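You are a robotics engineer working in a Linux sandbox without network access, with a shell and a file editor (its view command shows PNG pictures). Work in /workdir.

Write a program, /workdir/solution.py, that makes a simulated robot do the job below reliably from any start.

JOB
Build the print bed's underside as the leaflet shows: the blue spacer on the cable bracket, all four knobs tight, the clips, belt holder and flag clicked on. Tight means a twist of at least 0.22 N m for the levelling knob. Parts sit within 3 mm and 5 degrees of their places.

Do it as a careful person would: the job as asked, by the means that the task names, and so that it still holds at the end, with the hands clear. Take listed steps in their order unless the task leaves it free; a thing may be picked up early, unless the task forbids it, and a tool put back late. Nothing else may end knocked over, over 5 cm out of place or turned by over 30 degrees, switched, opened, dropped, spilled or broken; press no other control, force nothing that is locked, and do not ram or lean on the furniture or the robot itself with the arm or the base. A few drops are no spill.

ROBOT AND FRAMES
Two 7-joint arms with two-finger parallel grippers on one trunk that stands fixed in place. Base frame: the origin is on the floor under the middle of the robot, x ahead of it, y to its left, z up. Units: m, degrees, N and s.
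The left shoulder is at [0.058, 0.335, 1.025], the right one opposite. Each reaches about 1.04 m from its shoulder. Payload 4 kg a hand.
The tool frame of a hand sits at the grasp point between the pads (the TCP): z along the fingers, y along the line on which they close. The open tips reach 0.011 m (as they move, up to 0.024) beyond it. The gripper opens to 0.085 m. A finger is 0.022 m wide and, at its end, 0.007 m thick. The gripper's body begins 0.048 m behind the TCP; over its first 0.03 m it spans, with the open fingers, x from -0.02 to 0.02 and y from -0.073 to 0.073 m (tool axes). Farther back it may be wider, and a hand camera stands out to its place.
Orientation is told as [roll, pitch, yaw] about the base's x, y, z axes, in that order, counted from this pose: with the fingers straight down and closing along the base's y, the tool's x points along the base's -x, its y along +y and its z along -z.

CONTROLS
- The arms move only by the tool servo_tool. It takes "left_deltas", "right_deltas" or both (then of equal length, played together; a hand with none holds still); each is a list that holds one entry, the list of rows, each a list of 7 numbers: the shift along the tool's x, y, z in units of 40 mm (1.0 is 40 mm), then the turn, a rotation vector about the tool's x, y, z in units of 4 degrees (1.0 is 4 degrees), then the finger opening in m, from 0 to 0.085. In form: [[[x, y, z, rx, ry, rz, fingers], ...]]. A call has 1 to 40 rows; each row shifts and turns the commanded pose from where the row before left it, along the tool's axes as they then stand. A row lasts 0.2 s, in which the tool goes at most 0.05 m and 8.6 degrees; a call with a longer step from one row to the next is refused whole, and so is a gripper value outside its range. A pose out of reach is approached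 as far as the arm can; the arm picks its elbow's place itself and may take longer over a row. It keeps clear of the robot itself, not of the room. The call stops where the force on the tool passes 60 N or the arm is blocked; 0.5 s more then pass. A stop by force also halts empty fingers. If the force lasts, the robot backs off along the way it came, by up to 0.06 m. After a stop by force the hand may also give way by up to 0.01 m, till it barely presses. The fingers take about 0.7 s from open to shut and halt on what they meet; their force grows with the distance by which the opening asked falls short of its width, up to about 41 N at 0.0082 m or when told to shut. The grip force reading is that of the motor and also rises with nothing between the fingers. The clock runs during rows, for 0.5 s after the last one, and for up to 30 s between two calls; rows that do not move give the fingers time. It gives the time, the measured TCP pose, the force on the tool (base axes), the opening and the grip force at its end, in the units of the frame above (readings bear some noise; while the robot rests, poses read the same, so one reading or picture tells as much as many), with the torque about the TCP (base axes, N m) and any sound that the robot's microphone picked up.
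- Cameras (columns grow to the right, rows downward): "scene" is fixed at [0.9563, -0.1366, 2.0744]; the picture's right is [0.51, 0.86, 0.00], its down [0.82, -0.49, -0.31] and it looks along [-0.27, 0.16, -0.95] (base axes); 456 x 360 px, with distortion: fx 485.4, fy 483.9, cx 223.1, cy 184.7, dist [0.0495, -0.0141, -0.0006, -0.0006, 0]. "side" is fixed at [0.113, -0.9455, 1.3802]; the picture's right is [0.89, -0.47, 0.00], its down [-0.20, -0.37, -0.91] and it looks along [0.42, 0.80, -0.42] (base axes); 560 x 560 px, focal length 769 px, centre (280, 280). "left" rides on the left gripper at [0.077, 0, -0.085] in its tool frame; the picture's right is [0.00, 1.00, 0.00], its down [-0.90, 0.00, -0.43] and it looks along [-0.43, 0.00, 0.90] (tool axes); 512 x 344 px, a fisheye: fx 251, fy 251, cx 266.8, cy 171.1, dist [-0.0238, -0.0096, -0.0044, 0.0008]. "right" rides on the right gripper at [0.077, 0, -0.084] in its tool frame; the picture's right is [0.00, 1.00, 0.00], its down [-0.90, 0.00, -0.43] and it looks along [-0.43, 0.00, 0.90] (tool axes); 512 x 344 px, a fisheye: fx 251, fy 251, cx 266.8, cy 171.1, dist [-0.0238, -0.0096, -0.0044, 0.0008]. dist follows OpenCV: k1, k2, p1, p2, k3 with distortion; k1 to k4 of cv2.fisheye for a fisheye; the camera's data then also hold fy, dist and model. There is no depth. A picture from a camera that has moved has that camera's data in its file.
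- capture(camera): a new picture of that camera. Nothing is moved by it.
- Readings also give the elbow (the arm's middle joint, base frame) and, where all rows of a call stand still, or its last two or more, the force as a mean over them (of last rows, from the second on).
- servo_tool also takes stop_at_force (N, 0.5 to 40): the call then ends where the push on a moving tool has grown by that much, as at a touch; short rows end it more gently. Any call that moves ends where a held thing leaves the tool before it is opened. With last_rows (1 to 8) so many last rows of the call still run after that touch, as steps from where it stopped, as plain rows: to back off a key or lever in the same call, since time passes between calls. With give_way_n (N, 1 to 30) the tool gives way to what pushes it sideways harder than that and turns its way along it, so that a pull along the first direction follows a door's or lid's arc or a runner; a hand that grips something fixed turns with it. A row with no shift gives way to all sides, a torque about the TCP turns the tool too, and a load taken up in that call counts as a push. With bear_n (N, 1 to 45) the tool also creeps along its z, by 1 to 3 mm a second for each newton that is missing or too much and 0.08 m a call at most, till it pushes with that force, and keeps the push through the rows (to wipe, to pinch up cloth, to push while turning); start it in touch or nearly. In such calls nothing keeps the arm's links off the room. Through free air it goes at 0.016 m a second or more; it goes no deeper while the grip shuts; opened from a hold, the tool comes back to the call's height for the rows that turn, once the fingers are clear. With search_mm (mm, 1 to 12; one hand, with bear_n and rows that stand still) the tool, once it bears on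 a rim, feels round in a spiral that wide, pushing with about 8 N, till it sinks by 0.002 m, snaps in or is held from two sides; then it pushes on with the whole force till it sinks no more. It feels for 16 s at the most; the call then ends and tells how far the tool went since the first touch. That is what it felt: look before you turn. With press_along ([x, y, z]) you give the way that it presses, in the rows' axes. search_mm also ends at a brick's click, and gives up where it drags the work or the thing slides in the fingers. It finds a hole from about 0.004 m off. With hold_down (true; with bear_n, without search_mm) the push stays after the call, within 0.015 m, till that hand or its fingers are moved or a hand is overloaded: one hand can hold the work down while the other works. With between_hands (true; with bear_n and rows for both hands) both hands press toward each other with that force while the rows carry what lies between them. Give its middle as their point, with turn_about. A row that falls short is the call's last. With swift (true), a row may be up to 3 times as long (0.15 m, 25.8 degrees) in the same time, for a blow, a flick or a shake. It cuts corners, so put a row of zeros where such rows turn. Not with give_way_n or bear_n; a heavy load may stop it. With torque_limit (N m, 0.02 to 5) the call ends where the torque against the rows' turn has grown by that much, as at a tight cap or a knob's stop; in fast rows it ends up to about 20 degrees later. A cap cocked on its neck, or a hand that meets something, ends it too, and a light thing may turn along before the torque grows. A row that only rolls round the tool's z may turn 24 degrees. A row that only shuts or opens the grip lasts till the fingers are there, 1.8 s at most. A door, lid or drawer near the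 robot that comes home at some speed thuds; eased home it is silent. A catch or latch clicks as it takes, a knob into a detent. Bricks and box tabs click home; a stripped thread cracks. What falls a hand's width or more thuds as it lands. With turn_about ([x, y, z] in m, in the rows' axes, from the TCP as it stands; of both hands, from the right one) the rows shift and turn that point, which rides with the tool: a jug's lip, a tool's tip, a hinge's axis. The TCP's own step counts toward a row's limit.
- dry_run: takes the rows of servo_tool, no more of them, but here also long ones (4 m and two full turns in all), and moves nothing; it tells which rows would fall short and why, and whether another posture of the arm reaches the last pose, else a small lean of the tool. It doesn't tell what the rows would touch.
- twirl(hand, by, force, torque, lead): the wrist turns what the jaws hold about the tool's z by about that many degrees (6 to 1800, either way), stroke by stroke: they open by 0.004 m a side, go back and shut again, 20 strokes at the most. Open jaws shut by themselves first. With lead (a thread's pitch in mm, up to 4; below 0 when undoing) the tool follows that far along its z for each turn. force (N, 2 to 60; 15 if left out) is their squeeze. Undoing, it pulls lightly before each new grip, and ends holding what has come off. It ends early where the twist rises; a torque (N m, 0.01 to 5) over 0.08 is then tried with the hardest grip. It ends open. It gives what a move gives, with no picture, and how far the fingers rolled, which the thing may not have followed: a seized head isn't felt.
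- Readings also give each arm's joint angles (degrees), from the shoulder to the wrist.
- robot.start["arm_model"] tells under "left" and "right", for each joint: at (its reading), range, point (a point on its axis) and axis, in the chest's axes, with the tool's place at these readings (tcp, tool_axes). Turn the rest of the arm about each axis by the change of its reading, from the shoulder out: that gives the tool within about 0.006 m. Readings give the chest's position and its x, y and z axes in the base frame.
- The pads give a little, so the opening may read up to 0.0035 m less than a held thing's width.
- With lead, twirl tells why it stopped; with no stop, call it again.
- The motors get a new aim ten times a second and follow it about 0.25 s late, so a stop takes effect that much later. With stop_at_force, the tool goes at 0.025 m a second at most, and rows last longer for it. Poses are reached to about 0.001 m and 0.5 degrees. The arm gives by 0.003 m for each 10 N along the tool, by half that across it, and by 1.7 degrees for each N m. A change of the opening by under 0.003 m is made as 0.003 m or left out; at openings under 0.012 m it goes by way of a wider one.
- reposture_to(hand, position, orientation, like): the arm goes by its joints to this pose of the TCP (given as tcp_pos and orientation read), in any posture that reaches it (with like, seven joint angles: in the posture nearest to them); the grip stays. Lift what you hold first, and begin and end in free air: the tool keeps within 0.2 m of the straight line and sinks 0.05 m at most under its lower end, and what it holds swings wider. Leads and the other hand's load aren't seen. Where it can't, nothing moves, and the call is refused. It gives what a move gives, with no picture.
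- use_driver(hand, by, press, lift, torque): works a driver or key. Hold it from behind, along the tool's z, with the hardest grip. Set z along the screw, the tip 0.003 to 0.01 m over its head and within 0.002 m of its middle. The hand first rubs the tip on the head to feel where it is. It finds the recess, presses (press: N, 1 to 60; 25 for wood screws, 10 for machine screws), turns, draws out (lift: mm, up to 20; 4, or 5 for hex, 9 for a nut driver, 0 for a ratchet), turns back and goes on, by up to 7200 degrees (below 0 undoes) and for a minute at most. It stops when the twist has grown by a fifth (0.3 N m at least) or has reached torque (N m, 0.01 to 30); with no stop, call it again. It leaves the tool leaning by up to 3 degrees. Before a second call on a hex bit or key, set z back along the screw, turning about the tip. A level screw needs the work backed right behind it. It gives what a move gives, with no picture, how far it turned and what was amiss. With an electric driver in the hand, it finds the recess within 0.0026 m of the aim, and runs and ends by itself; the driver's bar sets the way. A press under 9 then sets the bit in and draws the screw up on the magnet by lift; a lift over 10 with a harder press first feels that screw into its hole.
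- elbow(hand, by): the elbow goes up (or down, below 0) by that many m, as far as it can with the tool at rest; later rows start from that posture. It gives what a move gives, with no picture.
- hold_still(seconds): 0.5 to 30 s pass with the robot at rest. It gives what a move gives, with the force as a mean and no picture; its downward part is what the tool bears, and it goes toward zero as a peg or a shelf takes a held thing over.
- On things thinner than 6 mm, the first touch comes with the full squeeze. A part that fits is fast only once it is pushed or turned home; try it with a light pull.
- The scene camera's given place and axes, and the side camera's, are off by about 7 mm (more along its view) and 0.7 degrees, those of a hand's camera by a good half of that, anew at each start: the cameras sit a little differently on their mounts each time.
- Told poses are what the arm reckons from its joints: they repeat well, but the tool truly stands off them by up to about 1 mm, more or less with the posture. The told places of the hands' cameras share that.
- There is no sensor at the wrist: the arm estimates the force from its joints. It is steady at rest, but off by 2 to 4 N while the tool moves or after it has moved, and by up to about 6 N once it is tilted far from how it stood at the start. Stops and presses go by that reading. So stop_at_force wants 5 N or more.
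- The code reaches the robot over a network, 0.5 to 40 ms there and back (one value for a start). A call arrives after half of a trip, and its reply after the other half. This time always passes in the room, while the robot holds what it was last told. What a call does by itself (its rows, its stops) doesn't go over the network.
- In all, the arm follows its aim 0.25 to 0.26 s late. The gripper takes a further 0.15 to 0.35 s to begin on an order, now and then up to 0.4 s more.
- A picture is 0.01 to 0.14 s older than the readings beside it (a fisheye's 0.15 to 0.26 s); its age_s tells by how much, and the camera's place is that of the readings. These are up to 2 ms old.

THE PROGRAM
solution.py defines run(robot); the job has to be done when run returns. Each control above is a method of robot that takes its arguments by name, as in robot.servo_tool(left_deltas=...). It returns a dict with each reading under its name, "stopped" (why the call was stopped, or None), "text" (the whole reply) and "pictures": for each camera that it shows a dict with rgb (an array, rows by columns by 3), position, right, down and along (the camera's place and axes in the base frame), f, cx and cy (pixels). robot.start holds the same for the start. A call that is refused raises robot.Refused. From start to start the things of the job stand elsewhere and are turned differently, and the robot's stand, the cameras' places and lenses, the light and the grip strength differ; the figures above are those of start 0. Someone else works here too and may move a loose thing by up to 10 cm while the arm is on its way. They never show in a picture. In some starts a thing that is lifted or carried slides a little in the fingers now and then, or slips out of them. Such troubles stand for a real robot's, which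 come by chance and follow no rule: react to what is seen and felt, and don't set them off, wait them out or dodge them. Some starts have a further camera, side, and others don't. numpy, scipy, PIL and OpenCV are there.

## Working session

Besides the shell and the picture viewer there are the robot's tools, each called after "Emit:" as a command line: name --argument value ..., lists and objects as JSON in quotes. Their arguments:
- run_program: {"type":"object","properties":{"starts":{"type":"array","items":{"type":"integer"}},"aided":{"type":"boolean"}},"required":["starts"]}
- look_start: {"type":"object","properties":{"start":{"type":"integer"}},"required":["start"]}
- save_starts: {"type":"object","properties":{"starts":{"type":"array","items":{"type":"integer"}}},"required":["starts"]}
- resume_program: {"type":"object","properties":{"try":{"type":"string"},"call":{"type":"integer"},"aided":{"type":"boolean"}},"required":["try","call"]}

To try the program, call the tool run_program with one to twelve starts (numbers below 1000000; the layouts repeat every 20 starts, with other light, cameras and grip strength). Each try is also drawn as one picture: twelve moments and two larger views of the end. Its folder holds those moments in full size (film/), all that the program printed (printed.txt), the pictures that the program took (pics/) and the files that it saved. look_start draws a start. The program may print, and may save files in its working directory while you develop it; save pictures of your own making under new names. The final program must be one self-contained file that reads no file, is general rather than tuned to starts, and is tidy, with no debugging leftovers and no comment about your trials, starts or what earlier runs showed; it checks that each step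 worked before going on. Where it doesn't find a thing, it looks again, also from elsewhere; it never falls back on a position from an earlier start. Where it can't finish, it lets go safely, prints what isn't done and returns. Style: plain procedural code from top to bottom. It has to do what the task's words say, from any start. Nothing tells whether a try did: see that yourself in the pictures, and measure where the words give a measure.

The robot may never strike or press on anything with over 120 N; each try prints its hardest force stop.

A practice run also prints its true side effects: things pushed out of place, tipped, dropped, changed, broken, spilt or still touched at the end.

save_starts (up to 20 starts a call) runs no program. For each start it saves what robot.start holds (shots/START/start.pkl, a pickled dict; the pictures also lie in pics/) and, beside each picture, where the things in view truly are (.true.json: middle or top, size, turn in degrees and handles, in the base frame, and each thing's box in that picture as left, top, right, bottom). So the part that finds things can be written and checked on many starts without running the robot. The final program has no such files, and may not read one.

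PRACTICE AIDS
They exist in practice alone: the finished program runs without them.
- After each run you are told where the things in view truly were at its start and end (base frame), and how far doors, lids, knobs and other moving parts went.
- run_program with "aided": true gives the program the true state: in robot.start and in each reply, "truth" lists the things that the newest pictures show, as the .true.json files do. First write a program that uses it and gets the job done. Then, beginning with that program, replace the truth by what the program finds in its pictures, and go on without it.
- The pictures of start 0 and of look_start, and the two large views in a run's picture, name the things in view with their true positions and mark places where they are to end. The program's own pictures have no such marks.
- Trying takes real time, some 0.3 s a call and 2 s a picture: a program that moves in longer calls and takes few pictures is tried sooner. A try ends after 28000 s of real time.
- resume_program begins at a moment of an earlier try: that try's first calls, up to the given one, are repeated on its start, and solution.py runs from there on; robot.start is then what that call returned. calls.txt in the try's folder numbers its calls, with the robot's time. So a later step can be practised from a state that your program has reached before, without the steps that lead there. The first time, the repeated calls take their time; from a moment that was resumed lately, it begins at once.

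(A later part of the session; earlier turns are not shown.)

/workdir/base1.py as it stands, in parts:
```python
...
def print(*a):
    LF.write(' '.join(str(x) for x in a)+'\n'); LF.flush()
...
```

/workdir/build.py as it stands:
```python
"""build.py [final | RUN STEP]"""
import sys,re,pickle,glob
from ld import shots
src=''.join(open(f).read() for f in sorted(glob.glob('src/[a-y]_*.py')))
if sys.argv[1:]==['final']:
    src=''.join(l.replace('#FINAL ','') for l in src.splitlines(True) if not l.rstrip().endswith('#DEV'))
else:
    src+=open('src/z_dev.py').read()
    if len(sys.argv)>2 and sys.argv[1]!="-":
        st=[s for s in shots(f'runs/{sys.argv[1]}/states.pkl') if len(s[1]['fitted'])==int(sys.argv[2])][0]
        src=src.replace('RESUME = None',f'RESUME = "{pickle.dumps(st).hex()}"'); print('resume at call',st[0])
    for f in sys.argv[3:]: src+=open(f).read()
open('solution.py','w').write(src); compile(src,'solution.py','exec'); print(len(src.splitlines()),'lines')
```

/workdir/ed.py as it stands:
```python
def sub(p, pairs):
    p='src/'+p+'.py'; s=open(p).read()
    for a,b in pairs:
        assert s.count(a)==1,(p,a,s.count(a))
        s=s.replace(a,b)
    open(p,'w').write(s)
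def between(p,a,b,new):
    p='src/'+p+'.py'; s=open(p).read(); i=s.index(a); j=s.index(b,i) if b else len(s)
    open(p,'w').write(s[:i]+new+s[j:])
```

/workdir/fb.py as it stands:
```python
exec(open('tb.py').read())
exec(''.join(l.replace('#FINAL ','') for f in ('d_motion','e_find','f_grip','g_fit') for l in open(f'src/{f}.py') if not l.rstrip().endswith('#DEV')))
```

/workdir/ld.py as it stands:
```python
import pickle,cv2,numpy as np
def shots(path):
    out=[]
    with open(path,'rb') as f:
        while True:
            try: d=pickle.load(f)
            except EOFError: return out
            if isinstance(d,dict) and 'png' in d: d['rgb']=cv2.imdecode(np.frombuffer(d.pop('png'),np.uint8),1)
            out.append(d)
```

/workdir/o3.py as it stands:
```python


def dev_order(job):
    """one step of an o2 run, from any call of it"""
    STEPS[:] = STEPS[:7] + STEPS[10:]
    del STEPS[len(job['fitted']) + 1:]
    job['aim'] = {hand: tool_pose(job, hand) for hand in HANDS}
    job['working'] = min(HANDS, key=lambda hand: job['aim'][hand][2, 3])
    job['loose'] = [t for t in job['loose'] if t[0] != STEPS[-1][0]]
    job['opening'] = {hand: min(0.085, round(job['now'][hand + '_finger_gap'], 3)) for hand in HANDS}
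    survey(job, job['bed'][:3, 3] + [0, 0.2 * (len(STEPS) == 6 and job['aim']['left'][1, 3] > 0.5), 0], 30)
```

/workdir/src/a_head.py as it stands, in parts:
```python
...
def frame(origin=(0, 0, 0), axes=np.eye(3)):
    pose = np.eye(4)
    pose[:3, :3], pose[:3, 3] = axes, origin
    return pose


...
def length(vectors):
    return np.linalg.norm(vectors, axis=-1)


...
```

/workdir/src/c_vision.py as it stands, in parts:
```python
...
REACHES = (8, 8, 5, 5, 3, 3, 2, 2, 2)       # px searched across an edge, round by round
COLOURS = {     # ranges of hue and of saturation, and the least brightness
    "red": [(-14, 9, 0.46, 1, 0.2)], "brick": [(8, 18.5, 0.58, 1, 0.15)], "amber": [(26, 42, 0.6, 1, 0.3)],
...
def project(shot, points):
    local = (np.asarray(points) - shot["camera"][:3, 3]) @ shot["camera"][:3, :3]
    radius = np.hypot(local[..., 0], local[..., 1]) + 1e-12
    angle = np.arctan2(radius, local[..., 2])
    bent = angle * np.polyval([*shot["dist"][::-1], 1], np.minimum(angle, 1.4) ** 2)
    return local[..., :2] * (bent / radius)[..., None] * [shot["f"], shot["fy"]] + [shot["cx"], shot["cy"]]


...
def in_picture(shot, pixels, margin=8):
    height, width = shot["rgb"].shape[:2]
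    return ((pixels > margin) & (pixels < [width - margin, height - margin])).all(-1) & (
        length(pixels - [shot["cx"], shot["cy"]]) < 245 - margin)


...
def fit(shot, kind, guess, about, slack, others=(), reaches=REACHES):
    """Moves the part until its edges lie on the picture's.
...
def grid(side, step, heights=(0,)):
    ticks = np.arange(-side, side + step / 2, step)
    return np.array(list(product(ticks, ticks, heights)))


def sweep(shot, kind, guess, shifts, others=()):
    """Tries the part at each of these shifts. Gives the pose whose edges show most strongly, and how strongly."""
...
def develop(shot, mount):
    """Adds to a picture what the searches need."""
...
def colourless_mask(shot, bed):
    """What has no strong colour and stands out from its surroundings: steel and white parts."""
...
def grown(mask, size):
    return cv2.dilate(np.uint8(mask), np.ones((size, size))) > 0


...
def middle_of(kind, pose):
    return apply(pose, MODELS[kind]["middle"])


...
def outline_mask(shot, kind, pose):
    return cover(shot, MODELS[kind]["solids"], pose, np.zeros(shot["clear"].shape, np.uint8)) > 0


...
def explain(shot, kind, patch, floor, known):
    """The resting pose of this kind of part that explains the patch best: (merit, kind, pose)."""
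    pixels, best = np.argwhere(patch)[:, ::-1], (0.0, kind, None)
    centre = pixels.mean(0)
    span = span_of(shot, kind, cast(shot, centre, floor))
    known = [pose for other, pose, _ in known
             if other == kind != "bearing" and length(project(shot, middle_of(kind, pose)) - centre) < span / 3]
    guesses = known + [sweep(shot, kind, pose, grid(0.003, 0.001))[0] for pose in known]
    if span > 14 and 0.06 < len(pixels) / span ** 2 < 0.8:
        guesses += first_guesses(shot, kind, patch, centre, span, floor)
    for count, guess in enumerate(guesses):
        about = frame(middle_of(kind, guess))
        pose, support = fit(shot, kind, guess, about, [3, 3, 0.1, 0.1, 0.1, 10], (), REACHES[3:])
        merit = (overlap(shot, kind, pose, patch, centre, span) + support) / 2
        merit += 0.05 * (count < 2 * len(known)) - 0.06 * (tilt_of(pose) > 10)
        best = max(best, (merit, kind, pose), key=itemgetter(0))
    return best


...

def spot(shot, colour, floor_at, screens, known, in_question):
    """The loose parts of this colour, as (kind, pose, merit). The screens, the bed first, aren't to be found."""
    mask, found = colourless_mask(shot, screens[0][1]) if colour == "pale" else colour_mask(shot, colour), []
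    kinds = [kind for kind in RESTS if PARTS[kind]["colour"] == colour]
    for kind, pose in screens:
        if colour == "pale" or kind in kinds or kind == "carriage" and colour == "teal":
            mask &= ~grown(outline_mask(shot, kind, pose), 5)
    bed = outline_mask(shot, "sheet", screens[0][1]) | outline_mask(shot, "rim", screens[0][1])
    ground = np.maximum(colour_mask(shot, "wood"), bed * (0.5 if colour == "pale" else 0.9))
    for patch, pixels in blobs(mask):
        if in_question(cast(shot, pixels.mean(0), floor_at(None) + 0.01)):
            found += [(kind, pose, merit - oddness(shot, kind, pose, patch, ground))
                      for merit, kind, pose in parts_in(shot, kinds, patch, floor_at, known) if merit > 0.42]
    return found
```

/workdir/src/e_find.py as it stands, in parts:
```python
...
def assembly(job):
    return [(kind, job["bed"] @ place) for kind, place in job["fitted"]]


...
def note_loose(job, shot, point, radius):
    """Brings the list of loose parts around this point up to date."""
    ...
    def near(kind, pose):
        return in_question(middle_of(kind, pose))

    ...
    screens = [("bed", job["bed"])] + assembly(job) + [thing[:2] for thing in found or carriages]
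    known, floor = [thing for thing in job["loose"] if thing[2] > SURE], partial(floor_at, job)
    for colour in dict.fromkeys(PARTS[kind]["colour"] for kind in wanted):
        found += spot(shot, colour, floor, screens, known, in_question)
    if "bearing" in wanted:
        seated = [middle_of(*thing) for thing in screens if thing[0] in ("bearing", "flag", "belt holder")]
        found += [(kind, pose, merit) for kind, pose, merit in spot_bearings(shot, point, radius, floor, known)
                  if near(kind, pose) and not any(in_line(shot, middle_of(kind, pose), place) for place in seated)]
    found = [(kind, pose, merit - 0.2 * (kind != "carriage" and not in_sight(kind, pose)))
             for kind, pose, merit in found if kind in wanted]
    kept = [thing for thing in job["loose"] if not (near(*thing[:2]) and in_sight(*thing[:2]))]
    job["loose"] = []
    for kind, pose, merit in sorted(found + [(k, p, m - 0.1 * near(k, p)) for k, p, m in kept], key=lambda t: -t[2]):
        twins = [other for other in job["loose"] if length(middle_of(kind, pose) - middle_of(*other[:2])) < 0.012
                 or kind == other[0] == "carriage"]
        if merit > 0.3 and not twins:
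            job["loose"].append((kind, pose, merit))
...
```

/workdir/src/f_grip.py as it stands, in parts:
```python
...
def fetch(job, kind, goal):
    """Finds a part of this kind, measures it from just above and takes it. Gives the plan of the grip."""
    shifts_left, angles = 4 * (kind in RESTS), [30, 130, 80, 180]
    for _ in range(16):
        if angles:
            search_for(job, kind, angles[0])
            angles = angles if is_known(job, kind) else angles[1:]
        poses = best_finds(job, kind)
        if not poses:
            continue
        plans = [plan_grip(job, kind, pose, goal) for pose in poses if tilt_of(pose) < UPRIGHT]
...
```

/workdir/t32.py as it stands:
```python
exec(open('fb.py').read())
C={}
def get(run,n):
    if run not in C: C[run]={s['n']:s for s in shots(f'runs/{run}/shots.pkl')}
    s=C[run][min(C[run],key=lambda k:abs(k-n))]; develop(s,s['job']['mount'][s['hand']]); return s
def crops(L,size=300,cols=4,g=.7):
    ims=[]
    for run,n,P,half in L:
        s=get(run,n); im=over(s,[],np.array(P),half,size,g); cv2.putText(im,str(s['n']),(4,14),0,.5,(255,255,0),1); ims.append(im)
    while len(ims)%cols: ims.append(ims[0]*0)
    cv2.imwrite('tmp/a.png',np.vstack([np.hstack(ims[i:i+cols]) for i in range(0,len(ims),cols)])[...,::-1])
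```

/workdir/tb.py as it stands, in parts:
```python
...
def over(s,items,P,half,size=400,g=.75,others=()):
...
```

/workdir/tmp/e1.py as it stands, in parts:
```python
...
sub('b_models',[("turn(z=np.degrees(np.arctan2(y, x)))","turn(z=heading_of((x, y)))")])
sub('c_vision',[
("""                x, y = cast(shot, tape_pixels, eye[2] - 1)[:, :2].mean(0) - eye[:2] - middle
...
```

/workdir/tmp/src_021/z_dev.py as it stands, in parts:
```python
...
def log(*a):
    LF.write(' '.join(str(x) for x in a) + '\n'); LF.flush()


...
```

Emit:
resume_program --try "021_start2" --call 314

```text
start 2: the program ran to its end; ended at 845 s after 94 calls; force stops 0; side effects: none; picture: runs/023_start2/film.png
truly, at the start (base frame, m): cable bracket middle [0.827, 0.209, 0.758], turned -180.0 degrees; short bed spacer middle [0.777, 0.225, 0.756], turned -90.0 degrees; long bed spacer middle [0.73, 0.225, 0.758], turned -90.0 degrees; long bed spacer middle [0.683, 0.225, 0.758], turned -90.0 degrees; long bed spacer middle [0.636, 0.225, 0.758], turned -90.0 degrees; bed carriage middle [0.715, 0.363, 0.767], turned -90.0 degrees; linear bearing middle [0.769, -0.213, 0.76], turned -90.0 degrees; linear bearing middle [0.769, -0.273, 0.76], turned -90.0 degrees; linear bearing middle [0.701, -0.273, 0.76], turned -90.0 degrees; levelling knob middle [0.771, -0.073, 0.757], turned -90.0 degrees; levelling knob middle [0.771, -0.143, 0.757], turned -90.0 degrees; levelling knob middle [0.701, -0.073, 0.757], turned -90.0 degrees; levelling knob middle [0.701, -0.143, 0.757], turned -90.0 degrees; bearing clip middle [0.637, -0.202, 0.762], turned -90.0 degrees; bearing clip middle [0.637, -0.272, 0.762], turned -90.0 degrees; bearing clip middle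 [0.701, -0.212, 0.762], turned -90.0 degrees
truly, at the end (base frame, m): cable bracket middle [0.785, 0.156, 0.758], turned -93.0 degrees; long bed spacer middle [0.617, 0.009, 0.762], turned 89.0 degrees; long bed spacer middle [0.62, 0.159, 0.762], turned -93.0 degrees; long bed spacer middle [0.767, 0.007, 0.762], turned -108.0 degrees; bed carriage middle [0.693, 0.083, 0.777], turned -91.0 degrees; linear bearing middle [0.72, 0.121, 0.786], turned -91.0 degrees; linear bearing middle [0.668, 0.121, 0.786], turned -91.0 degrees; linear bearing middle [0.693, 0.046, 0.786], turned 89.0 degrees; levelling knob middle [0.773, -0.066, 0.757], turned -90.0 degrees; levelling knob middle [0.772, -0.136, 0.757], turned -90.0 degrees; levelling knob middle [0.694, -0.05, 0.757], turned -67.0 degrees; levelling knob middle [0.616, 0.009, 0.783], turned -125.0 degrees; bearing clip middle [0.638, -0.194, 0.762], turned -90.0 degrees; bearing clip middle [0.638, -0.264, 0.762], turned -90.0 degrees; bearing clip middle [0.7, -0.204, 0.762], turned -88.0 degrees; belt holder middle [0.639, -0.065, 0.759], turned 0.0 degrees
bearing: the fingers met something on the way down; trying again
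All parts are fitted.
```

```bash
cd /workdir && cat > lg.sh <<'EOF'
#!/bin/bash
# lg.sh RUN [width]: plans, setbacks and the like
grep -vE "^  \[|   shot|     lift|follow|seen|   held|   down|   home" runs/$1/log.txt | sed -E 's/ rpy / /g; s/, /,/g; s/-0\.0([],])/0\1/g; s/([0-9])\.0([],])/\1\2/g' | cut -c1-${2:-130}
EOF
chmod +x lg.sh; ./lg.sh 023_start2
```

```text
STEP 9 bearing call 319 t 660.1
  plan shift left cost 197.6 [741.3,12.3,754] [0,0,135.4] take [737.2,16.4,782.4] [180,-20,-44.6]
  drag left 35.9 [739.6,10.6,799.2] [180,-30,45] [-976.3,-216.5,0]
  plan shift left cost 191.5 [737.9,13.5,754] [0,0,134.5] take [733.8,17.7,782.4] [180,-20,-45.5]
  drag left 28.8 [737.9,11.4,799.2] [180,-20,-90] [-946.5,-322.8,0]
  plan shift left cost 188.6 [728.5,14.1,754] [0,0,136.1] take [724.6,10.1,781.9] [180,-20,46.1]
  drag left 3.0 [731.8,8.3,798.4] [180,-10,-60] [-766.2,-642.6,0]
  plan shift left cost 188.7 [722.2,10.9,754] [0,0,135.2] take [718.2,6.9,781.9] [180,-20,45.2]
  drag left 3.0 [722.2,4.2,798.4] [-180,-10,-90] [-586,-810.3,0]
  plan right pitch 8 cost 68.0 45 take [717.4,3,784.3] [180,-8,44.5]
  SETBACK the fingers met something on the way down
   check bearing 0.0 False
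   check bearing 0.0 False
  plan shift right cost 188.6 [721,5.4,754] [0,0,134.7] take [717,1.5,781.9] [180,-20,44.7]
  drag left 3.0 [726.8,2.1,798.4] [180,-10,-30] [-663.2,-748.5,0]
  plan left pitch 20 cost 56.7 20 take [706.2,-8.1,785.4] [180,-20,49.8]
   check bearing 0.7 [0.3,-0.1,0.1] [0,0.1,-1.4]
```

```bash
cd /workdir && sed -i 's/shifts_left, angles = 4 \* (kind in RESTS)/shifts_left, angles = 6 * (kind in RESTS)/' src/f_grip.py && for r in "3 5" "12 5" "15 14"; do set -- $r; awk -v s=$2 '/^STEP/{n=$2} n==s' runs/021_start$1/log.txt | grep -A4 -m1 SETBACK | cut -c1-110; done; python build.py 021_start3 5 o3.py
```

```text
  SETBACK it slipped out of the fingers
  [227] t417.4 l  2  [689.0, 73.2, 815.9] [-0.1, 0.1, 179.7] F [-1.5, -0.3, -1.5] Tz 0.05 g 0.0 29.9 q7 -29  
  [228] t418.7 l  2  [689.0, 73.3, 815.9] [-0.1, 0.1, 179.7] F [-1.4, -0.3, -1.5] Tz 0.05 g 10.8 0.1 q7 -29  
  [229] t424.8 l  28  [677.4, 72.0, 863.3] [-0.1, -4.8, 7.2] F [-0.3, 0.2, -1.0] Tz 0.07 g 10.8 0.0 q7 129  
   shot 230 left
  SETBACK it slipped out of the fingers
  [117] t193.5 l  2  [703.9, 242.8, 818.9] [0.0, 0.2, -180.0] F [-0.5, 0.7, -1.2] Tz -0.19 g 0.0 32.2 q7 -17  
  [118] t194.8 l  2  [703.9, 242.8, 818.9] [0.0, 0.2, -180.0] F [-0.6, 0.9, -1.1] Tz -0.16 g 10.8 0.0 q7 -17  
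  [119] t201.0 l  28  [676.7, 74.3, 863.0] [0.1, -4.9, 7.7] F [-0.3, 0.9, 0.8] Tz 0.19 g 10.8 0.1 q7 127  
   shot 120 left
  SETBACK it slipped out of the fingers
  [481] t969.0 r  2  [653.5, 53.7, 838.4] [0.2, 0.0, 179.2] F [0.1, 0.5, -0.8] Tz -0.03 g 0.0 29.3 q7 -33  
  [482] t970.3 r  2  [653.5, 53.7, 838.4] [0.2, 0.0, 179.2] F [0.2, 0.6, -1.0] Tz 0.0 g 10.9 0.1 q7 -33  
  [483] t976.7 r  29  [640.8, 53.0, 873.3] [0.3, -5.3, 3.0] F [0.8, -0.4, -0.8] Tz 0.0 g 10.9 0.0 q7 139  
   shot 484 right
resume at call 212
1881 lines
```

Emit:
resume_program --try "021_start3" --call 228

```text
start 3: the program ran to its end; ended at 486 s after 31 calls; force stops 0; side effects: none; picture: runs/024_start3/film.png
truly, at the start (base frame, m): cable bracket middle [0.827, 0.209, 0.758], turned -180.0 degrees; short bed spacer middle [0.777, 0.225, 0.756], turned -90.0 degrees; long bed spacer middle [0.73, 0.225, 0.758], turned -90.0 degrees; long bed spacer middle [0.683, 0.225, 0.758], turned -90.0 degrees; long bed spacer middle [0.636, 0.225, 0.758], turned -90.0 degrees; bed carriage middle [0.715, 0.363, 0.767], turned -90.0 degrees; linear bearing middle [0.769, -0.213, 0.76], turned -90.0 degrees; linear bearing middle [0.769, -0.273, 0.76], turned -90.0 degrees; linear bearing middle [0.701, -0.273, 0.76], turned -90.0 degrees; levelling knob middle [0.771, -0.073, 0.757], turned -90.0 degrees; levelling knob middle [0.771, -0.143, 0.757], turned -90.0 degrees; levelling knob middle [0.701, -0.073, 0.757], turned -90.0 degrees; levelling knob middle [0.701, -0.143, 0.757], turned -90.0 degrees; bearing clip middle [0.637, -0.202, 0.762], turned -90.0 degrees; bearing clip middle [0.637, -0.272, 0.762], turned -90.0 degrees; bearing clip middle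 [0.701, -0.212, 0.762], turned -90.0 degrees
truly, at the end (base frame, m): cable bracket middle [0.782, 0.149, 0.758], turned -92.0 degrees; short bed spacer middle [0.766, 0.149, 0.764], turned -69.0 degrees; long bed spacer middle [0.616, 0.0, 0.762], turned 132.0 degrees; long bed spacer middle [0.765, -0.001, 0.762], turned -60.0 degrees; long bed spacer middle [0.615, 0.149, 0.762], turned -39.0 degrees; bed carriage middle [0.691, 0.075, 0.777], turned -90.0 degrees; linear bearing middle [0.769, -0.213, 0.76], turned -90.0 degrees; linear bearing middle [0.769, -0.273, 0.76], turned -90.0 degrees; linear bearing middle [0.701, -0.273, 0.76], turned -90.0 degrees; levelling knob middle [0.771, -0.073, 0.757], turned -90.0 degrees; levelling knob middle [0.771, -0.143, 0.757], turned -90.0 degrees; levelling knob middle [0.701, -0.073, 0.757], turned -90.0 degrees; levelling knob middle [0.701, -0.143, 0.757], turned -90.0 degrees; bearing clip middle [0.637, -0.202, 0.762], turned -90.0 degrees; bearing clip middle [0.637, -0.272, 0.762], turned -90.0 degrees; bearing clip middle [0.701, -0.212, 0.762], turned -90.0 degrees
All parts are fitted.
```

```bash
cd /workdir && ./lg.sh 024_start3; grep -E "held|down|home|seen \[\('carr" runs/024_start3/log.txt | cut -c1-100; python build.py 021_start12 5 o3.py
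```

```text
STEP 5 carriage call 215 t 426.4
  plan left pitch 0 cost 0.7 0 take [687.6,95.6,793.8] [179.6,-7.3,-0.4]
   check carriage 0.5 [0.8,0,0.8] [0,-0.7,0]
   check cable bracket 0.67 [0.2,0.3,0.1] [0.2,0.1,-1.2]
   seen [('carriage', [690.1, 95.2, 764.2], 0, 4, 0.52)]
   seen [('carriage', [691.2, 94.7, 762.4], -1, 7, 0.65)]
   seen [('carriage', [691.4, 95.4, 764.5], 0, 7, 0.59)]
   held 0.54 [-0.3, -0.1, -0.1] rpy [0.1, -0.5, 0.1]
   down 7 off [0.1, 0.1, 0.9] entry 10.0
   home off [0.2, 0.2, 1.6] 
resume at call 110
1881 lines
```

Emit:
resume_program --try "021_start12" --call 118

```text
start 12: the program ran to its end; ended at 242 s after 20 calls; force stops 0; side effects: none; picture: runs/025_start12/film.png
truly, at the start (base frame, m): cable bracket middle [0.827, 0.209, 0.758], turned -180.0 degrees; short bed spacer middle [0.777, 0.225, 0.756], turned -90.0 degrees; long bed spacer middle [0.73, 0.225, 0.758], turned -90.0 degrees; long bed spacer middle [0.683, 0.225, 0.758], turned -90.0 degrees; long bed spacer middle [0.636, 0.225, 0.758], turned -90.0 degrees; bed carriage middle [0.715, 0.363, 0.767], turned -90.0 degrees; linear bearing middle [0.769, -0.213, 0.76], turned -90.0 degrees; linear bearing middle [0.769, -0.273, 0.76], turned -90.0 degrees; linear bearing middle [0.701, -0.273, 0.76], turned -90.0 degrees; levelling knob middle [0.771, -0.073, 0.757], turned -90.0 degrees; levelling knob middle [0.771, -0.143, 0.757], turned -90.0 degrees; levelling knob middle [0.701, -0.073, 0.757], turned -90.0 degrees; levelling knob middle [0.701, -0.143, 0.757], turned -90.0 degrees; bearing clip middle [0.637, -0.202, 0.762], turned -90.0 degrees; bearing clip middle [0.637, -0.272, 0.762], turned -90.0 degrees; bearing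 clip middle [0.701, -0.212, 0.762], turned -90.0 degrees
truly, at the end (base frame, m): cable bracket middle [0.781, 0.15, 0.758], turned -90.0 degrees; short bed spacer middle [0.766, 0.15, 0.764], turned -89.0 degrees; long bed spacer middle [0.615, 0.15, 0.762], turned -51.0 degrees; long bed spacer middle [0.765, 0.0, 0.762], turned -108.0 degrees; long bed spacer middle [0.615, 0.0, 0.762], turned 42.0 degrees; bed carriage middle [0.69, 0.075, 0.777], turned -90.0 degrees; linear bearing middle [0.769, -0.213, 0.76], turned -90.0 degrees; linear bearing middle [0.769, -0.273, 0.76], turned -90.0 degrees; linear bearing middle [0.701, -0.273, 0.76], turned -90.0 degrees; levelling knob middle [0.771, -0.073, 0.757], turned -90.0 degrees; levelling knob middle [0.771, -0.143, 0.757], turned -90.0 degrees; levelling knob middle [0.701, -0.073, 0.757], turned -90.0 degrees; levelling knob middle [0.701, -0.143, 0.757], turned -90.0 degrees; bearing clip middle [0.637, -0.202, 0.762], turned -90.0 degrees; bearing clip middle [0.637, -0.272, 0.762], turned -90.0 degrees; bearing clip middle [0.701, -0.212, 0.762], turned -90.0 degrees
All parts are fitted.
```

```bash
cd /workdir && ./lg.sh 025_start12; grep -E "held|down|home|seen \[\('carr" runs/025_start12/log.txt | cut -c1-100; python build.py 021_start15 14 o3.py
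```

```text
STEP 5 carriage call 113 t 202.3
  plan left pitch 0 cost 0.8 0 take [710.6,316.2,789] [-171.9,-0.3,-0.1]
   check carriage 0.68 [0.2,-0.2,-0.2] [0.1,-0.5,0.2]
   check cable bracket 0.79 [0.2,0.1,0.1] [0.1,0.1,0]
   seen [('carriage', [711.7, 322.1, 759.1], 0, 8, 0.73)]
   seen [('carriage', [710.8, 320.3, 759.9], 0, 8, 0.72)]
   held 0.59 [-0.0, 0.5, 0.3] rpy [0.1, 0.2, -0.1]
   down 7 off [0.2, 0.2, -0.5] entry 10.0
   home off [0.3, 0.1, -0.2] 
resume at call 473
1881 lines
```

Emit:
resume_program --try "021_start15" --call 482

```text
start 15: the program ran to its end; ended at 1294 s after 190 calls; force stops 0; side effects: none; picture: runs/026_start15/film.png
truly, at the start (base frame, m): cable bracket middle [0.827, 0.209, 0.758], turned -180.0 degrees; short bed spacer middle [0.777, 0.225, 0.756], turned -90.0 degrees; long bed spacer middle [0.73, 0.225, 0.758], turned -90.0 degrees; long bed spacer middle [0.683, 0.225, 0.758], turned -90.0 degrees; long bed spacer middle [0.636, 0.225, 0.758], turned -90.0 degrees; bed carriage middle [0.715, 0.363, 0.767], turned -90.0 degrees; linear bearing middle [0.769, -0.213, 0.76], turned -90.0 degrees; linear bearing middle [0.769, -0.273, 0.76], turned -90.0 degrees; linear bearing middle [0.701, -0.273, 0.76], turned -90.0 degrees; levelling knob middle [0.771, -0.073, 0.757], turned -90.0 degrees; levelling knob middle [0.771, -0.143, 0.757], turned -90.0 degrees; levelling knob middle [0.701, -0.073, 0.757], turned -90.0 degrees; levelling knob middle [0.701, -0.143, 0.757], turned -90.0 degrees; bearing clip middle [0.637, -0.202, 0.762], turned -90.0 degrees; bearing clip middle [0.637, -0.272, 0.762], turned -90.0 degrees; bearing clip middle [0.701, -0.212, 0.762], turned -90.0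 degrees
truly, at the end (base frame, m): cable bracket middle [0.784, 0.152, 0.758], turned -91.0 degrees; short bed spacer middle [0.768, 0.152, 0.764], turned -17.0 degrees; long bed spacer middle [0.616, 0.003, 0.762], turned -114.0 degrees; long bed spacer middle [0.617, 0.154, 0.762], turned -96.0 degrees; long bed spacer middle [0.766, 0.002, 0.762], turned -104.0 degrees; bed carriage middle [0.692, 0.077, 0.777], turned -91.0 degrees; linear bearing middle [0.667, 0.116, 0.786], turned -91.0 degrees; linear bearing middle [0.718, 0.115, 0.786], turned -91.0 degrees; linear bearing middle [0.692, 0.041, 0.786], turned 89.0 degrees; levelling knob middle [0.773, -0.07, 0.757], turned -90.0 degrees; levelling knob middle [0.773, -0.14, 0.757], turned -90.0 degrees; levelling knob middle [0.728, -0.027, 0.757], turned -39.0 degrees; levelling knob middle [0.766, 0.002, 0.783], turned -74.0 degrees; bearing clip middle [0.691, 0.041, 0.788], turned 89.0 degrees; bearing clip middle [0.718, 0.114, 0.788], turned -90.0 degrees; bearing clip middle [0.666, 0.115, 0.788], turned 89.0 degrees
Stopped: no flag can be found and taken
Not fitted: flag
```

```bash
cd /workdir && ./lg.sh 026_start15
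```

```text
STEP 14 flag call 477 t 979.4
GAVE UP no flag can be found and taken
```

```bash
cd /workdir
cat > t37.py <<'EOF'
exec(open('t32.py').read())
S=shots('runs/026_start15/shots.pkl'); P=np.array([.649,.003,.765]); L=[]; T=[]
for s in S:
    develop(s,s['job']['mount'][s['hand']])
    if in_picture(s,project(s,P),25) and length(P-s['camera'][:3,3])<.33 and not any(length(s['tool'][:3,3]-t)<.01 for t in T):
        T.append(s['tool'][:3,3]); L.append(s)
ims=[]
for s in L[:12]:
    m=colourless_mask(s,s['job']['bed']); 
    for k,p in [('bed',s['job']['bed'])]+assembly(s['job']): m&=~grown(outline_mask(s,k,p),5)
    a=over(s,[],P,.035,200,.7); s2=dict(s); s2['rgb']=s['rgb'].copy(); s2['rgb'][m]=s2['rgb'][m]//2+[0,127,0]
    j=dict(s['job']); j['misses']=[]; j['loose']=[]
    F_=note_loose(j,s,P,.05)
    cv2.putText(a,str(s['n'])+' '+' '.join('%.2f'%f[2] for f in F_ if f[0]=='flag'),(4,14),0,.5,(255,255,0),1)
    ims.append(np.vstack([a,over(s2,[],P,.035,200,.7)]))
while len(ims)%6: ims.append(ims[0]*0)
cv2.imwrite('tmp/a.png',np.vstack([np.hstack(ims[i:i+6]) for i in range(0,len(ims),6)])[...,::-1])
EOF
python t37.py; grep -c shot runs/026_start15/log.txt; grep -o "('flag[^)]*)" runs/026_start15/log.txt | head -20 | tr '\n' ' '
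```

```text
54
('flag', [648.4, 2.4, 753.0], 1, 0, 0.4) ('flag', [649.6, 0.7, 753.0], -1, 0, 0.41) ('flag', [700.0, -267.7, 749.0], -3, 0, 0.3) ('flag', [648.6, 1.3, 753.0], 1, 0, 0.36) ('flag', [648.3, 2.9, 753.0], 1, 0, 0.6) ('flag', [657.5, 14.3, 760.4], -86, 90, 0.4) ('flag', [646.7, 4.9, 753.0], 160, 0, 0.48) ('flag', [705.0, -266.9, 749.0], 1, 0, 0.27) ('flag', [648.4, 1.6, 753.0], 2, 0, 0.4) ('flag', [650.0, 7.4, 753.0], 24, 0, 0.51) ('flag', [703.6, -267.5, 749.0], 91, 0, 0.34) ('flag', [641.0, 7.1, 753.0], 173, 0, 0.54) ('flag', [648.7, 2.2, 753.0], 0, 0, 0.43) ('flag', [704.8, -270.5, 749.0], 2, 0, 0.33) ('flag', [775.2, -271.2, 749.0], 160, 0, 0.28) ('flag', [827.0, 227.4, 749.0], 89, 0, 0.25) ('flag', [648.5, 0.9, 753.0], 178, 0, 0.33) 
```

View /workdir/tmp/a.png

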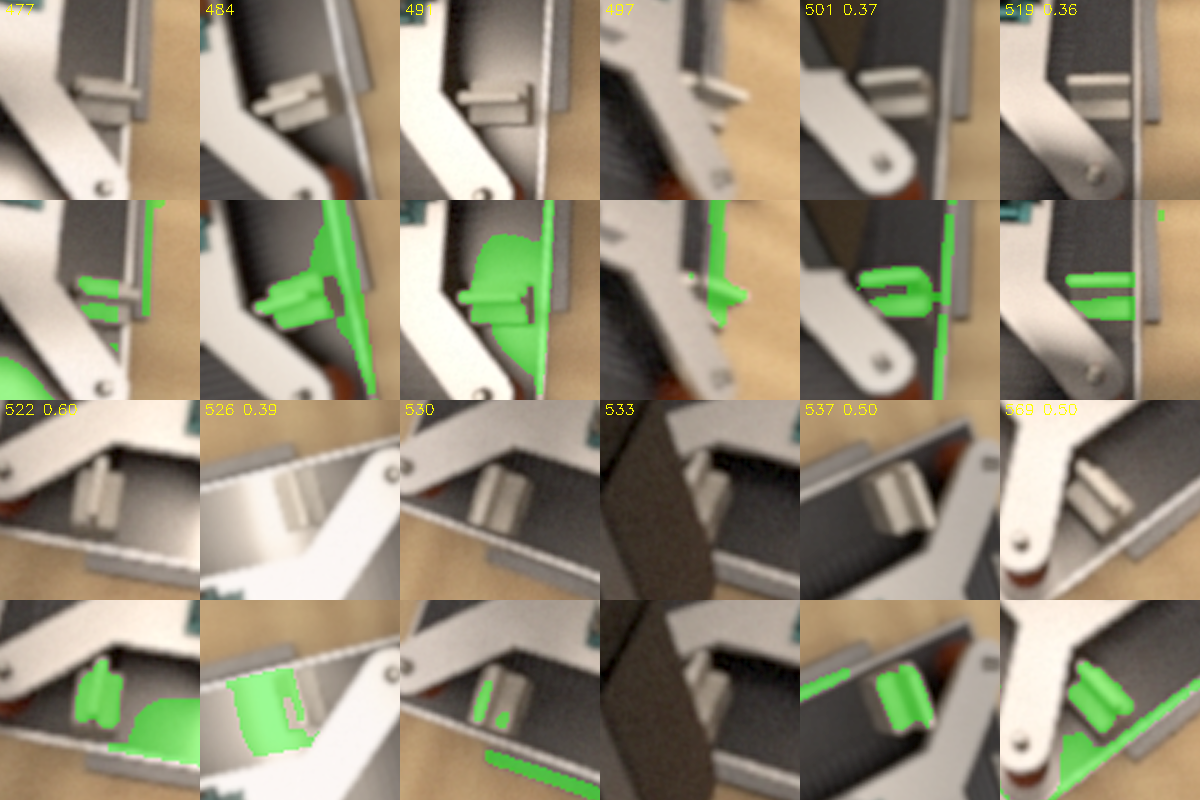

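```bash
cd /workdir && cat > t38.py <<'EOF'
exec(open('t32.py').read())
def conf(s,kind,pose):
    others=assembly(s['job'])
    st=sweep(s,kind,pose,grid(.003,.001),others)[0]
    p,sup=fit(s,kind,st,frame(middle_of(kind,st)),[3,3,.1,.1,.1,10],others,REACHES[3:])
    return '%.2f/%.0f'%(sup,1000*length((p-pose)[:3,3]))
S=shots('runs/026_start15/shots.pkl'); T=[]
cases={'true':F(648.4,2,0,4),'wrongyaw':F(646.7,4.9,160,4),'wrong2':F(641,7.1,173,4),'wrong3':F(650,7.4,24,4),'cradle':F(700,-267.7,-3),'cradle2':F(775,-271,160),'riser':F(827,227.4,89),'empty':F(637,-137)}
out={k:[] for k in cases}
for s in S:
    develop(s,s['job']['mount'][s['hand']])
    if any(length(s['tool'][:3,3]-t)<.01 for t in T): continue
    T.append(s['tool'][:3,3])
    for k,M in cases.items():
        P=middle_of('flag',M)
        if in_picture(s,project(s,P),25) and length(P-s['camera'][:3,3])<.3: out[k].append(conf(s,'flag',M)+('*' if length(P-s['camera'][:3,3])<.2 else ''))
for k in out: print(k,*out[k])
EOF
python t38.py; grep -E "shot|seen" runs/026_start15/log.txt | sed -E "s/\('(knob|bearing|belt holder)', \[[^]]*\], [-0-9]+, [0-9]+, [0-9.]+\),? ?//g; s/, /,/g; s/'//g" | tr '\n' ' ' | sed 's/   shot/\n/g' | tr -s ' ' | sed 's/ seen \[\]//; s/left/l/; s/right/r/' | tr '\n' ';' | cut -c1-1500
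```

```text
true 0.62/0 0.65/1 0.70/1 0.51/1 0.63/1* 0.69/1 0.65/2 0.75/1 0.00/0 0.50/2 0.53/1 0.62/1 0.52/2 0.69/1 0.74/1* 0.75/0 0.55/1 0.53/1 0.50/0
wrongyaw 0.40/2 0.41/5 0.41/4 0.41/4 0.35/4* 0.41/2 0.54/3 0.39/2 0.00/0 0.57/0 0.42/4 0.39/2 0.45/3 0.35/3 0.26/3* 0.38/3 0.38/3 0.35/4 0.58/5
wrong2 0.43/5 0.37/3 0.36/0 0.36/3 0.44/4* 0.39/1 0.42/3 0.41/5 0.00/0 0.45/3 0.28/4 0.33/3 0.43/5 0.55/4 0.33/4* 0.37/2 0.38/0 0.34/4 0.69/1
wrong3 0.42/4 0.37/2 0.29/1 0.47/4 0.33/4* 0.33/3 0.26/3 0.36/5 0.00/0 0.33/4 0.50/0 0.32/4 0.45/5 0.25/3 0.33/5* 0.38/5 0.40/4 0.33/4 0.33/3
cradle 0.28/3 0.35/0 0.27/3 0.25/5 0.26/6 0.22/3 0.00/0 0.30/5 0.25/5
cradle2 0.29/5 0.18/3 0.20/3 0.19/5 0.23/2 0.23/3 0.22/0*
riser 0.29/2 0.31/0 0.36/1 0.35/1 0.23/2 0.32/1 0.30/0 0.26/0 0.22/4 0.40/5 0.30/0*
empty 0.01/3 0.00/2 0.01/4 0.01/3 0.00/4 0.02/0 0.01/5 0.01/6 0.04/2 0.01/3 0.01/1 0.01/1 0.01/3 0.01/4 0.01/4 0.00/4 0.00/0 0.03/5
; 477 l ; 480 l ; 484 r ; 488 l ; 491 l ; 494 l seen [(flag,[648.4,2.4,753.0],1,0,0.4)] ; 497 l ; 501 r seen [(flag,[649.6,0.7,753.0],-1,0,0.41)] ; 504 r seen [(flag,[700.0,-267.7,749.0],-3,0,0.3)] ; 508 l ; 512 r ; 516 l ; 519 l seen [(flag,[648.6,1.3,753.0],1,0,0.36)] ; 522 l seen [(flag,[648.3,2.9,753.0],1,0,0.6)] ; 526 r seen [(flag,[657.5,14.3,760.4],-86,90,0.4)] ; 530 l ; 533 l ; 537 r seen [(flag,[646.7,4.9,753.0],160,0,0.48)] ; 541 l ; 544 l ; 548 r seen [(flag,[705.0,-266.9,749.0],1,0,0.27)] ; 552 l ; 555 l ; 559 r ; 563 l ; 566 l seen [(flag,[648.4,1.6,753.0],2,0,0.4)] ; 569 l seen [(flag,[650.0,7.4,753.0],24,0,0.51)] ; 572 l ; 576 r ; 579 r ; 582 r ; 586 l ; 589 l ; 593 r seen [(flag,[703.6,-267.5,749.0],91,0,0.34)] ; 597 l ; 600 l ; 604 r ; 608 l ; 610 l ; 613 l ; 616 l ; 619 l ; 623 r ; 627 l ; 630 l seen [(flag,[641.0,7.1,753.0],173,0,0.54)] ; 633 l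 ; 637 r seen [(flag,[648.7,2.2,753.0],0,0,0.43)] ; 641 l ; 645 r seen [(flag,[704.8,-270.5,749.0],2,0,0.33)] ; 649 l ; 653 r ; 655 r seen [(flag,[775.2,-271.2,749.0],160,0,0.28)] ; 659 l seen [(flag,[827.0,227.4,749.0],89,0,0.25)] ; 662 l seen [(flag,[648.5,0.9,753.0],178,0,0.33)] 
```

```bash
cd /workdir && cat > tmp/e4.py <<'EOF'
from ed import *
sub('c_vision',[('''def spot(shot, colour''','''def spot_again(shot, kind, pose, others):
    """The part, as (kind, pose, merit), if its edges alone show it where it was: glare may hide its colour."""
    start = sweep(shot, kind, pose, grid(0.003, 0.001), others)[0]
    found, support = fit(shot, kind, start, frame(middle_of(kind, start)), FLAT_SLACK, others, REACHES[3:])
    return [(kind, found, min(support, 0.56))] if support > 0.5 and length((found - pose)[:3, 3]) < 0.003 else []


def spot(shot, colour'''),
("fit(shot, kind, guess, about, [3, 3, 0.1, 0.1, 0.1, 10], (), REACHES[3:])","fit(shot, kind, guess, about, FLAT_SLACK, (), REACHES[3:])"),
("COLOURS = { ","FLAT_SLACK = (3, 3, 0.1, 0.1, 0.1, 10)      # mm and degrees by which a guess at a resting part may be off\nCOLOURS = { ")])
sub('e_find',[("""    found = [(kind, pose, merit - 0.2 * (kind""","""    for kind, pose, _ in job["loose"]:
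        if kind not in ("bearing", "carriage") and near(kind, pose):
            found += spot_again(shot, kind, pose, screens[1:])
    found = [(kind, pose, merit - 0.2 * (kind""")])
EOF
PYTHONPATH=. python tmp/e4.py && python build.py 021_start15 14 o3.py
```

```text
resume at call 473
1892 lines
```

Emit:
resume_program --try "021_start15" --call 482

```text
start 15: the program ran to its end; ended at 1167 s after 107 calls; force stops 0; side effects: none; picture: runs/027_start15/film.png
truly, at the start (base frame, m): cable bracket middle [0.827, 0.209, 0.758], turned -180.0 degrees; short bed spacer middle [0.777, 0.225, 0.756], turned -90.0 degrees; long bed spacer middle [0.73, 0.225, 0.758], turned -90.0 degrees; long bed spacer middle [0.683, 0.225, 0.758], turned -90.0 degrees; long bed spacer middle [0.636, 0.225, 0.758], turned -90.0 degrees; bed carriage middle [0.715, 0.363, 0.767], turned -90.0 degrees; linear bearing middle [0.769, -0.213, 0.76], turned -90.0 degrees; linear bearing middle [0.769, -0.273, 0.76], turned -90.0 degrees; linear bearing middle [0.701, -0.273, 0.76], turned -90.0 degrees; levelling knob middle [0.771, -0.073, 0.757], turned -90.0 degrees; levelling knob middle [0.771, -0.143, 0.757], turned -90.0 degrees; levelling knob middle [0.701, -0.073, 0.757], turned -90.0 degrees; levelling knob middle [0.701, -0.143, 0.757], turned -90.0 degrees; bearing clip middle [0.637, -0.202, 0.762], turned -90.0 degrees; bearing clip middle [0.637, -0.272, 0.762], turned -90.0 degrees; bearing clip middle [0.701, -0.212, 0.762], turned -90.0 degrees
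truly, at the end (base frame, m): cable bracket middle [0.784, 0.152, 0.758], turned -91.0 degrees; long bed spacer middle [0.616, 0.003, 0.762], turned -114.0 degrees; long bed spacer middle [0.617, 0.154, 0.762], turned -96.0 degrees; long bed spacer middle [0.766, 0.002, 0.762], turned -104.0 degrees; bed carriage middle [0.692, 0.078, 0.777], turned -91.0 degrees; linear bearing middle [0.667, 0.116, 0.786], turned -91.0 degrees; linear bearing middle [0.718, 0.115, 0.786], turned -91.0 degrees; linear bearing middle [0.692, 0.041, 0.786], turned 89.0 degrees; levelling knob middle [0.773, -0.07, 0.757], turned -90.0 degrees; levelling knob middle [0.773, -0.14, 0.757], turned -90.0 degrees; levelling knob middle [0.728, -0.027, 0.757], turned -39.0 degrees; levelling knob middle [0.766, 0.002, 0.783], turned -74.0 degrees; bearing clip middle [0.691, 0.041, 0.788], turned 89.0 degrees; bearing clip middle [0.718, 0.114, 0.788], turned -90.0 degrees; bearing clip middle [0.666, 0.115, 0.788], turned 89.0 degrees; belt holder middle [0.692, 0.078, 0.785], turned 89.0 degrees
All parts are fitted.
```

```bash
cd /workdir && ./lg.sh 027_start15
```

```text
STEP 14 flag call 477 t 979.5
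  plan shift right cost 184.2 [648.2,1.8,753] [0,0,2.5] take [648.2,1.8,783.1] [180,0,92.5]
  drag left 0.0 [648.2,1.8,802.9] [180,0,180] [872.1,-489.3,0]
  plan shift right cost 59.5 [656.3,-1.9,753] [0,0,3.1] take [657,-14.8,781.4] [180,-30,93.1]
  set down [639.1,-70.4,749] [0,0,-156.9]
  plan right pitch 0 cost 1.3 0 take [639.4,-69.8,777] [180,0,23.2]
   check flag 0.8 [-0.1,0.1,0.2] [-0.1,0,-0.2]
```

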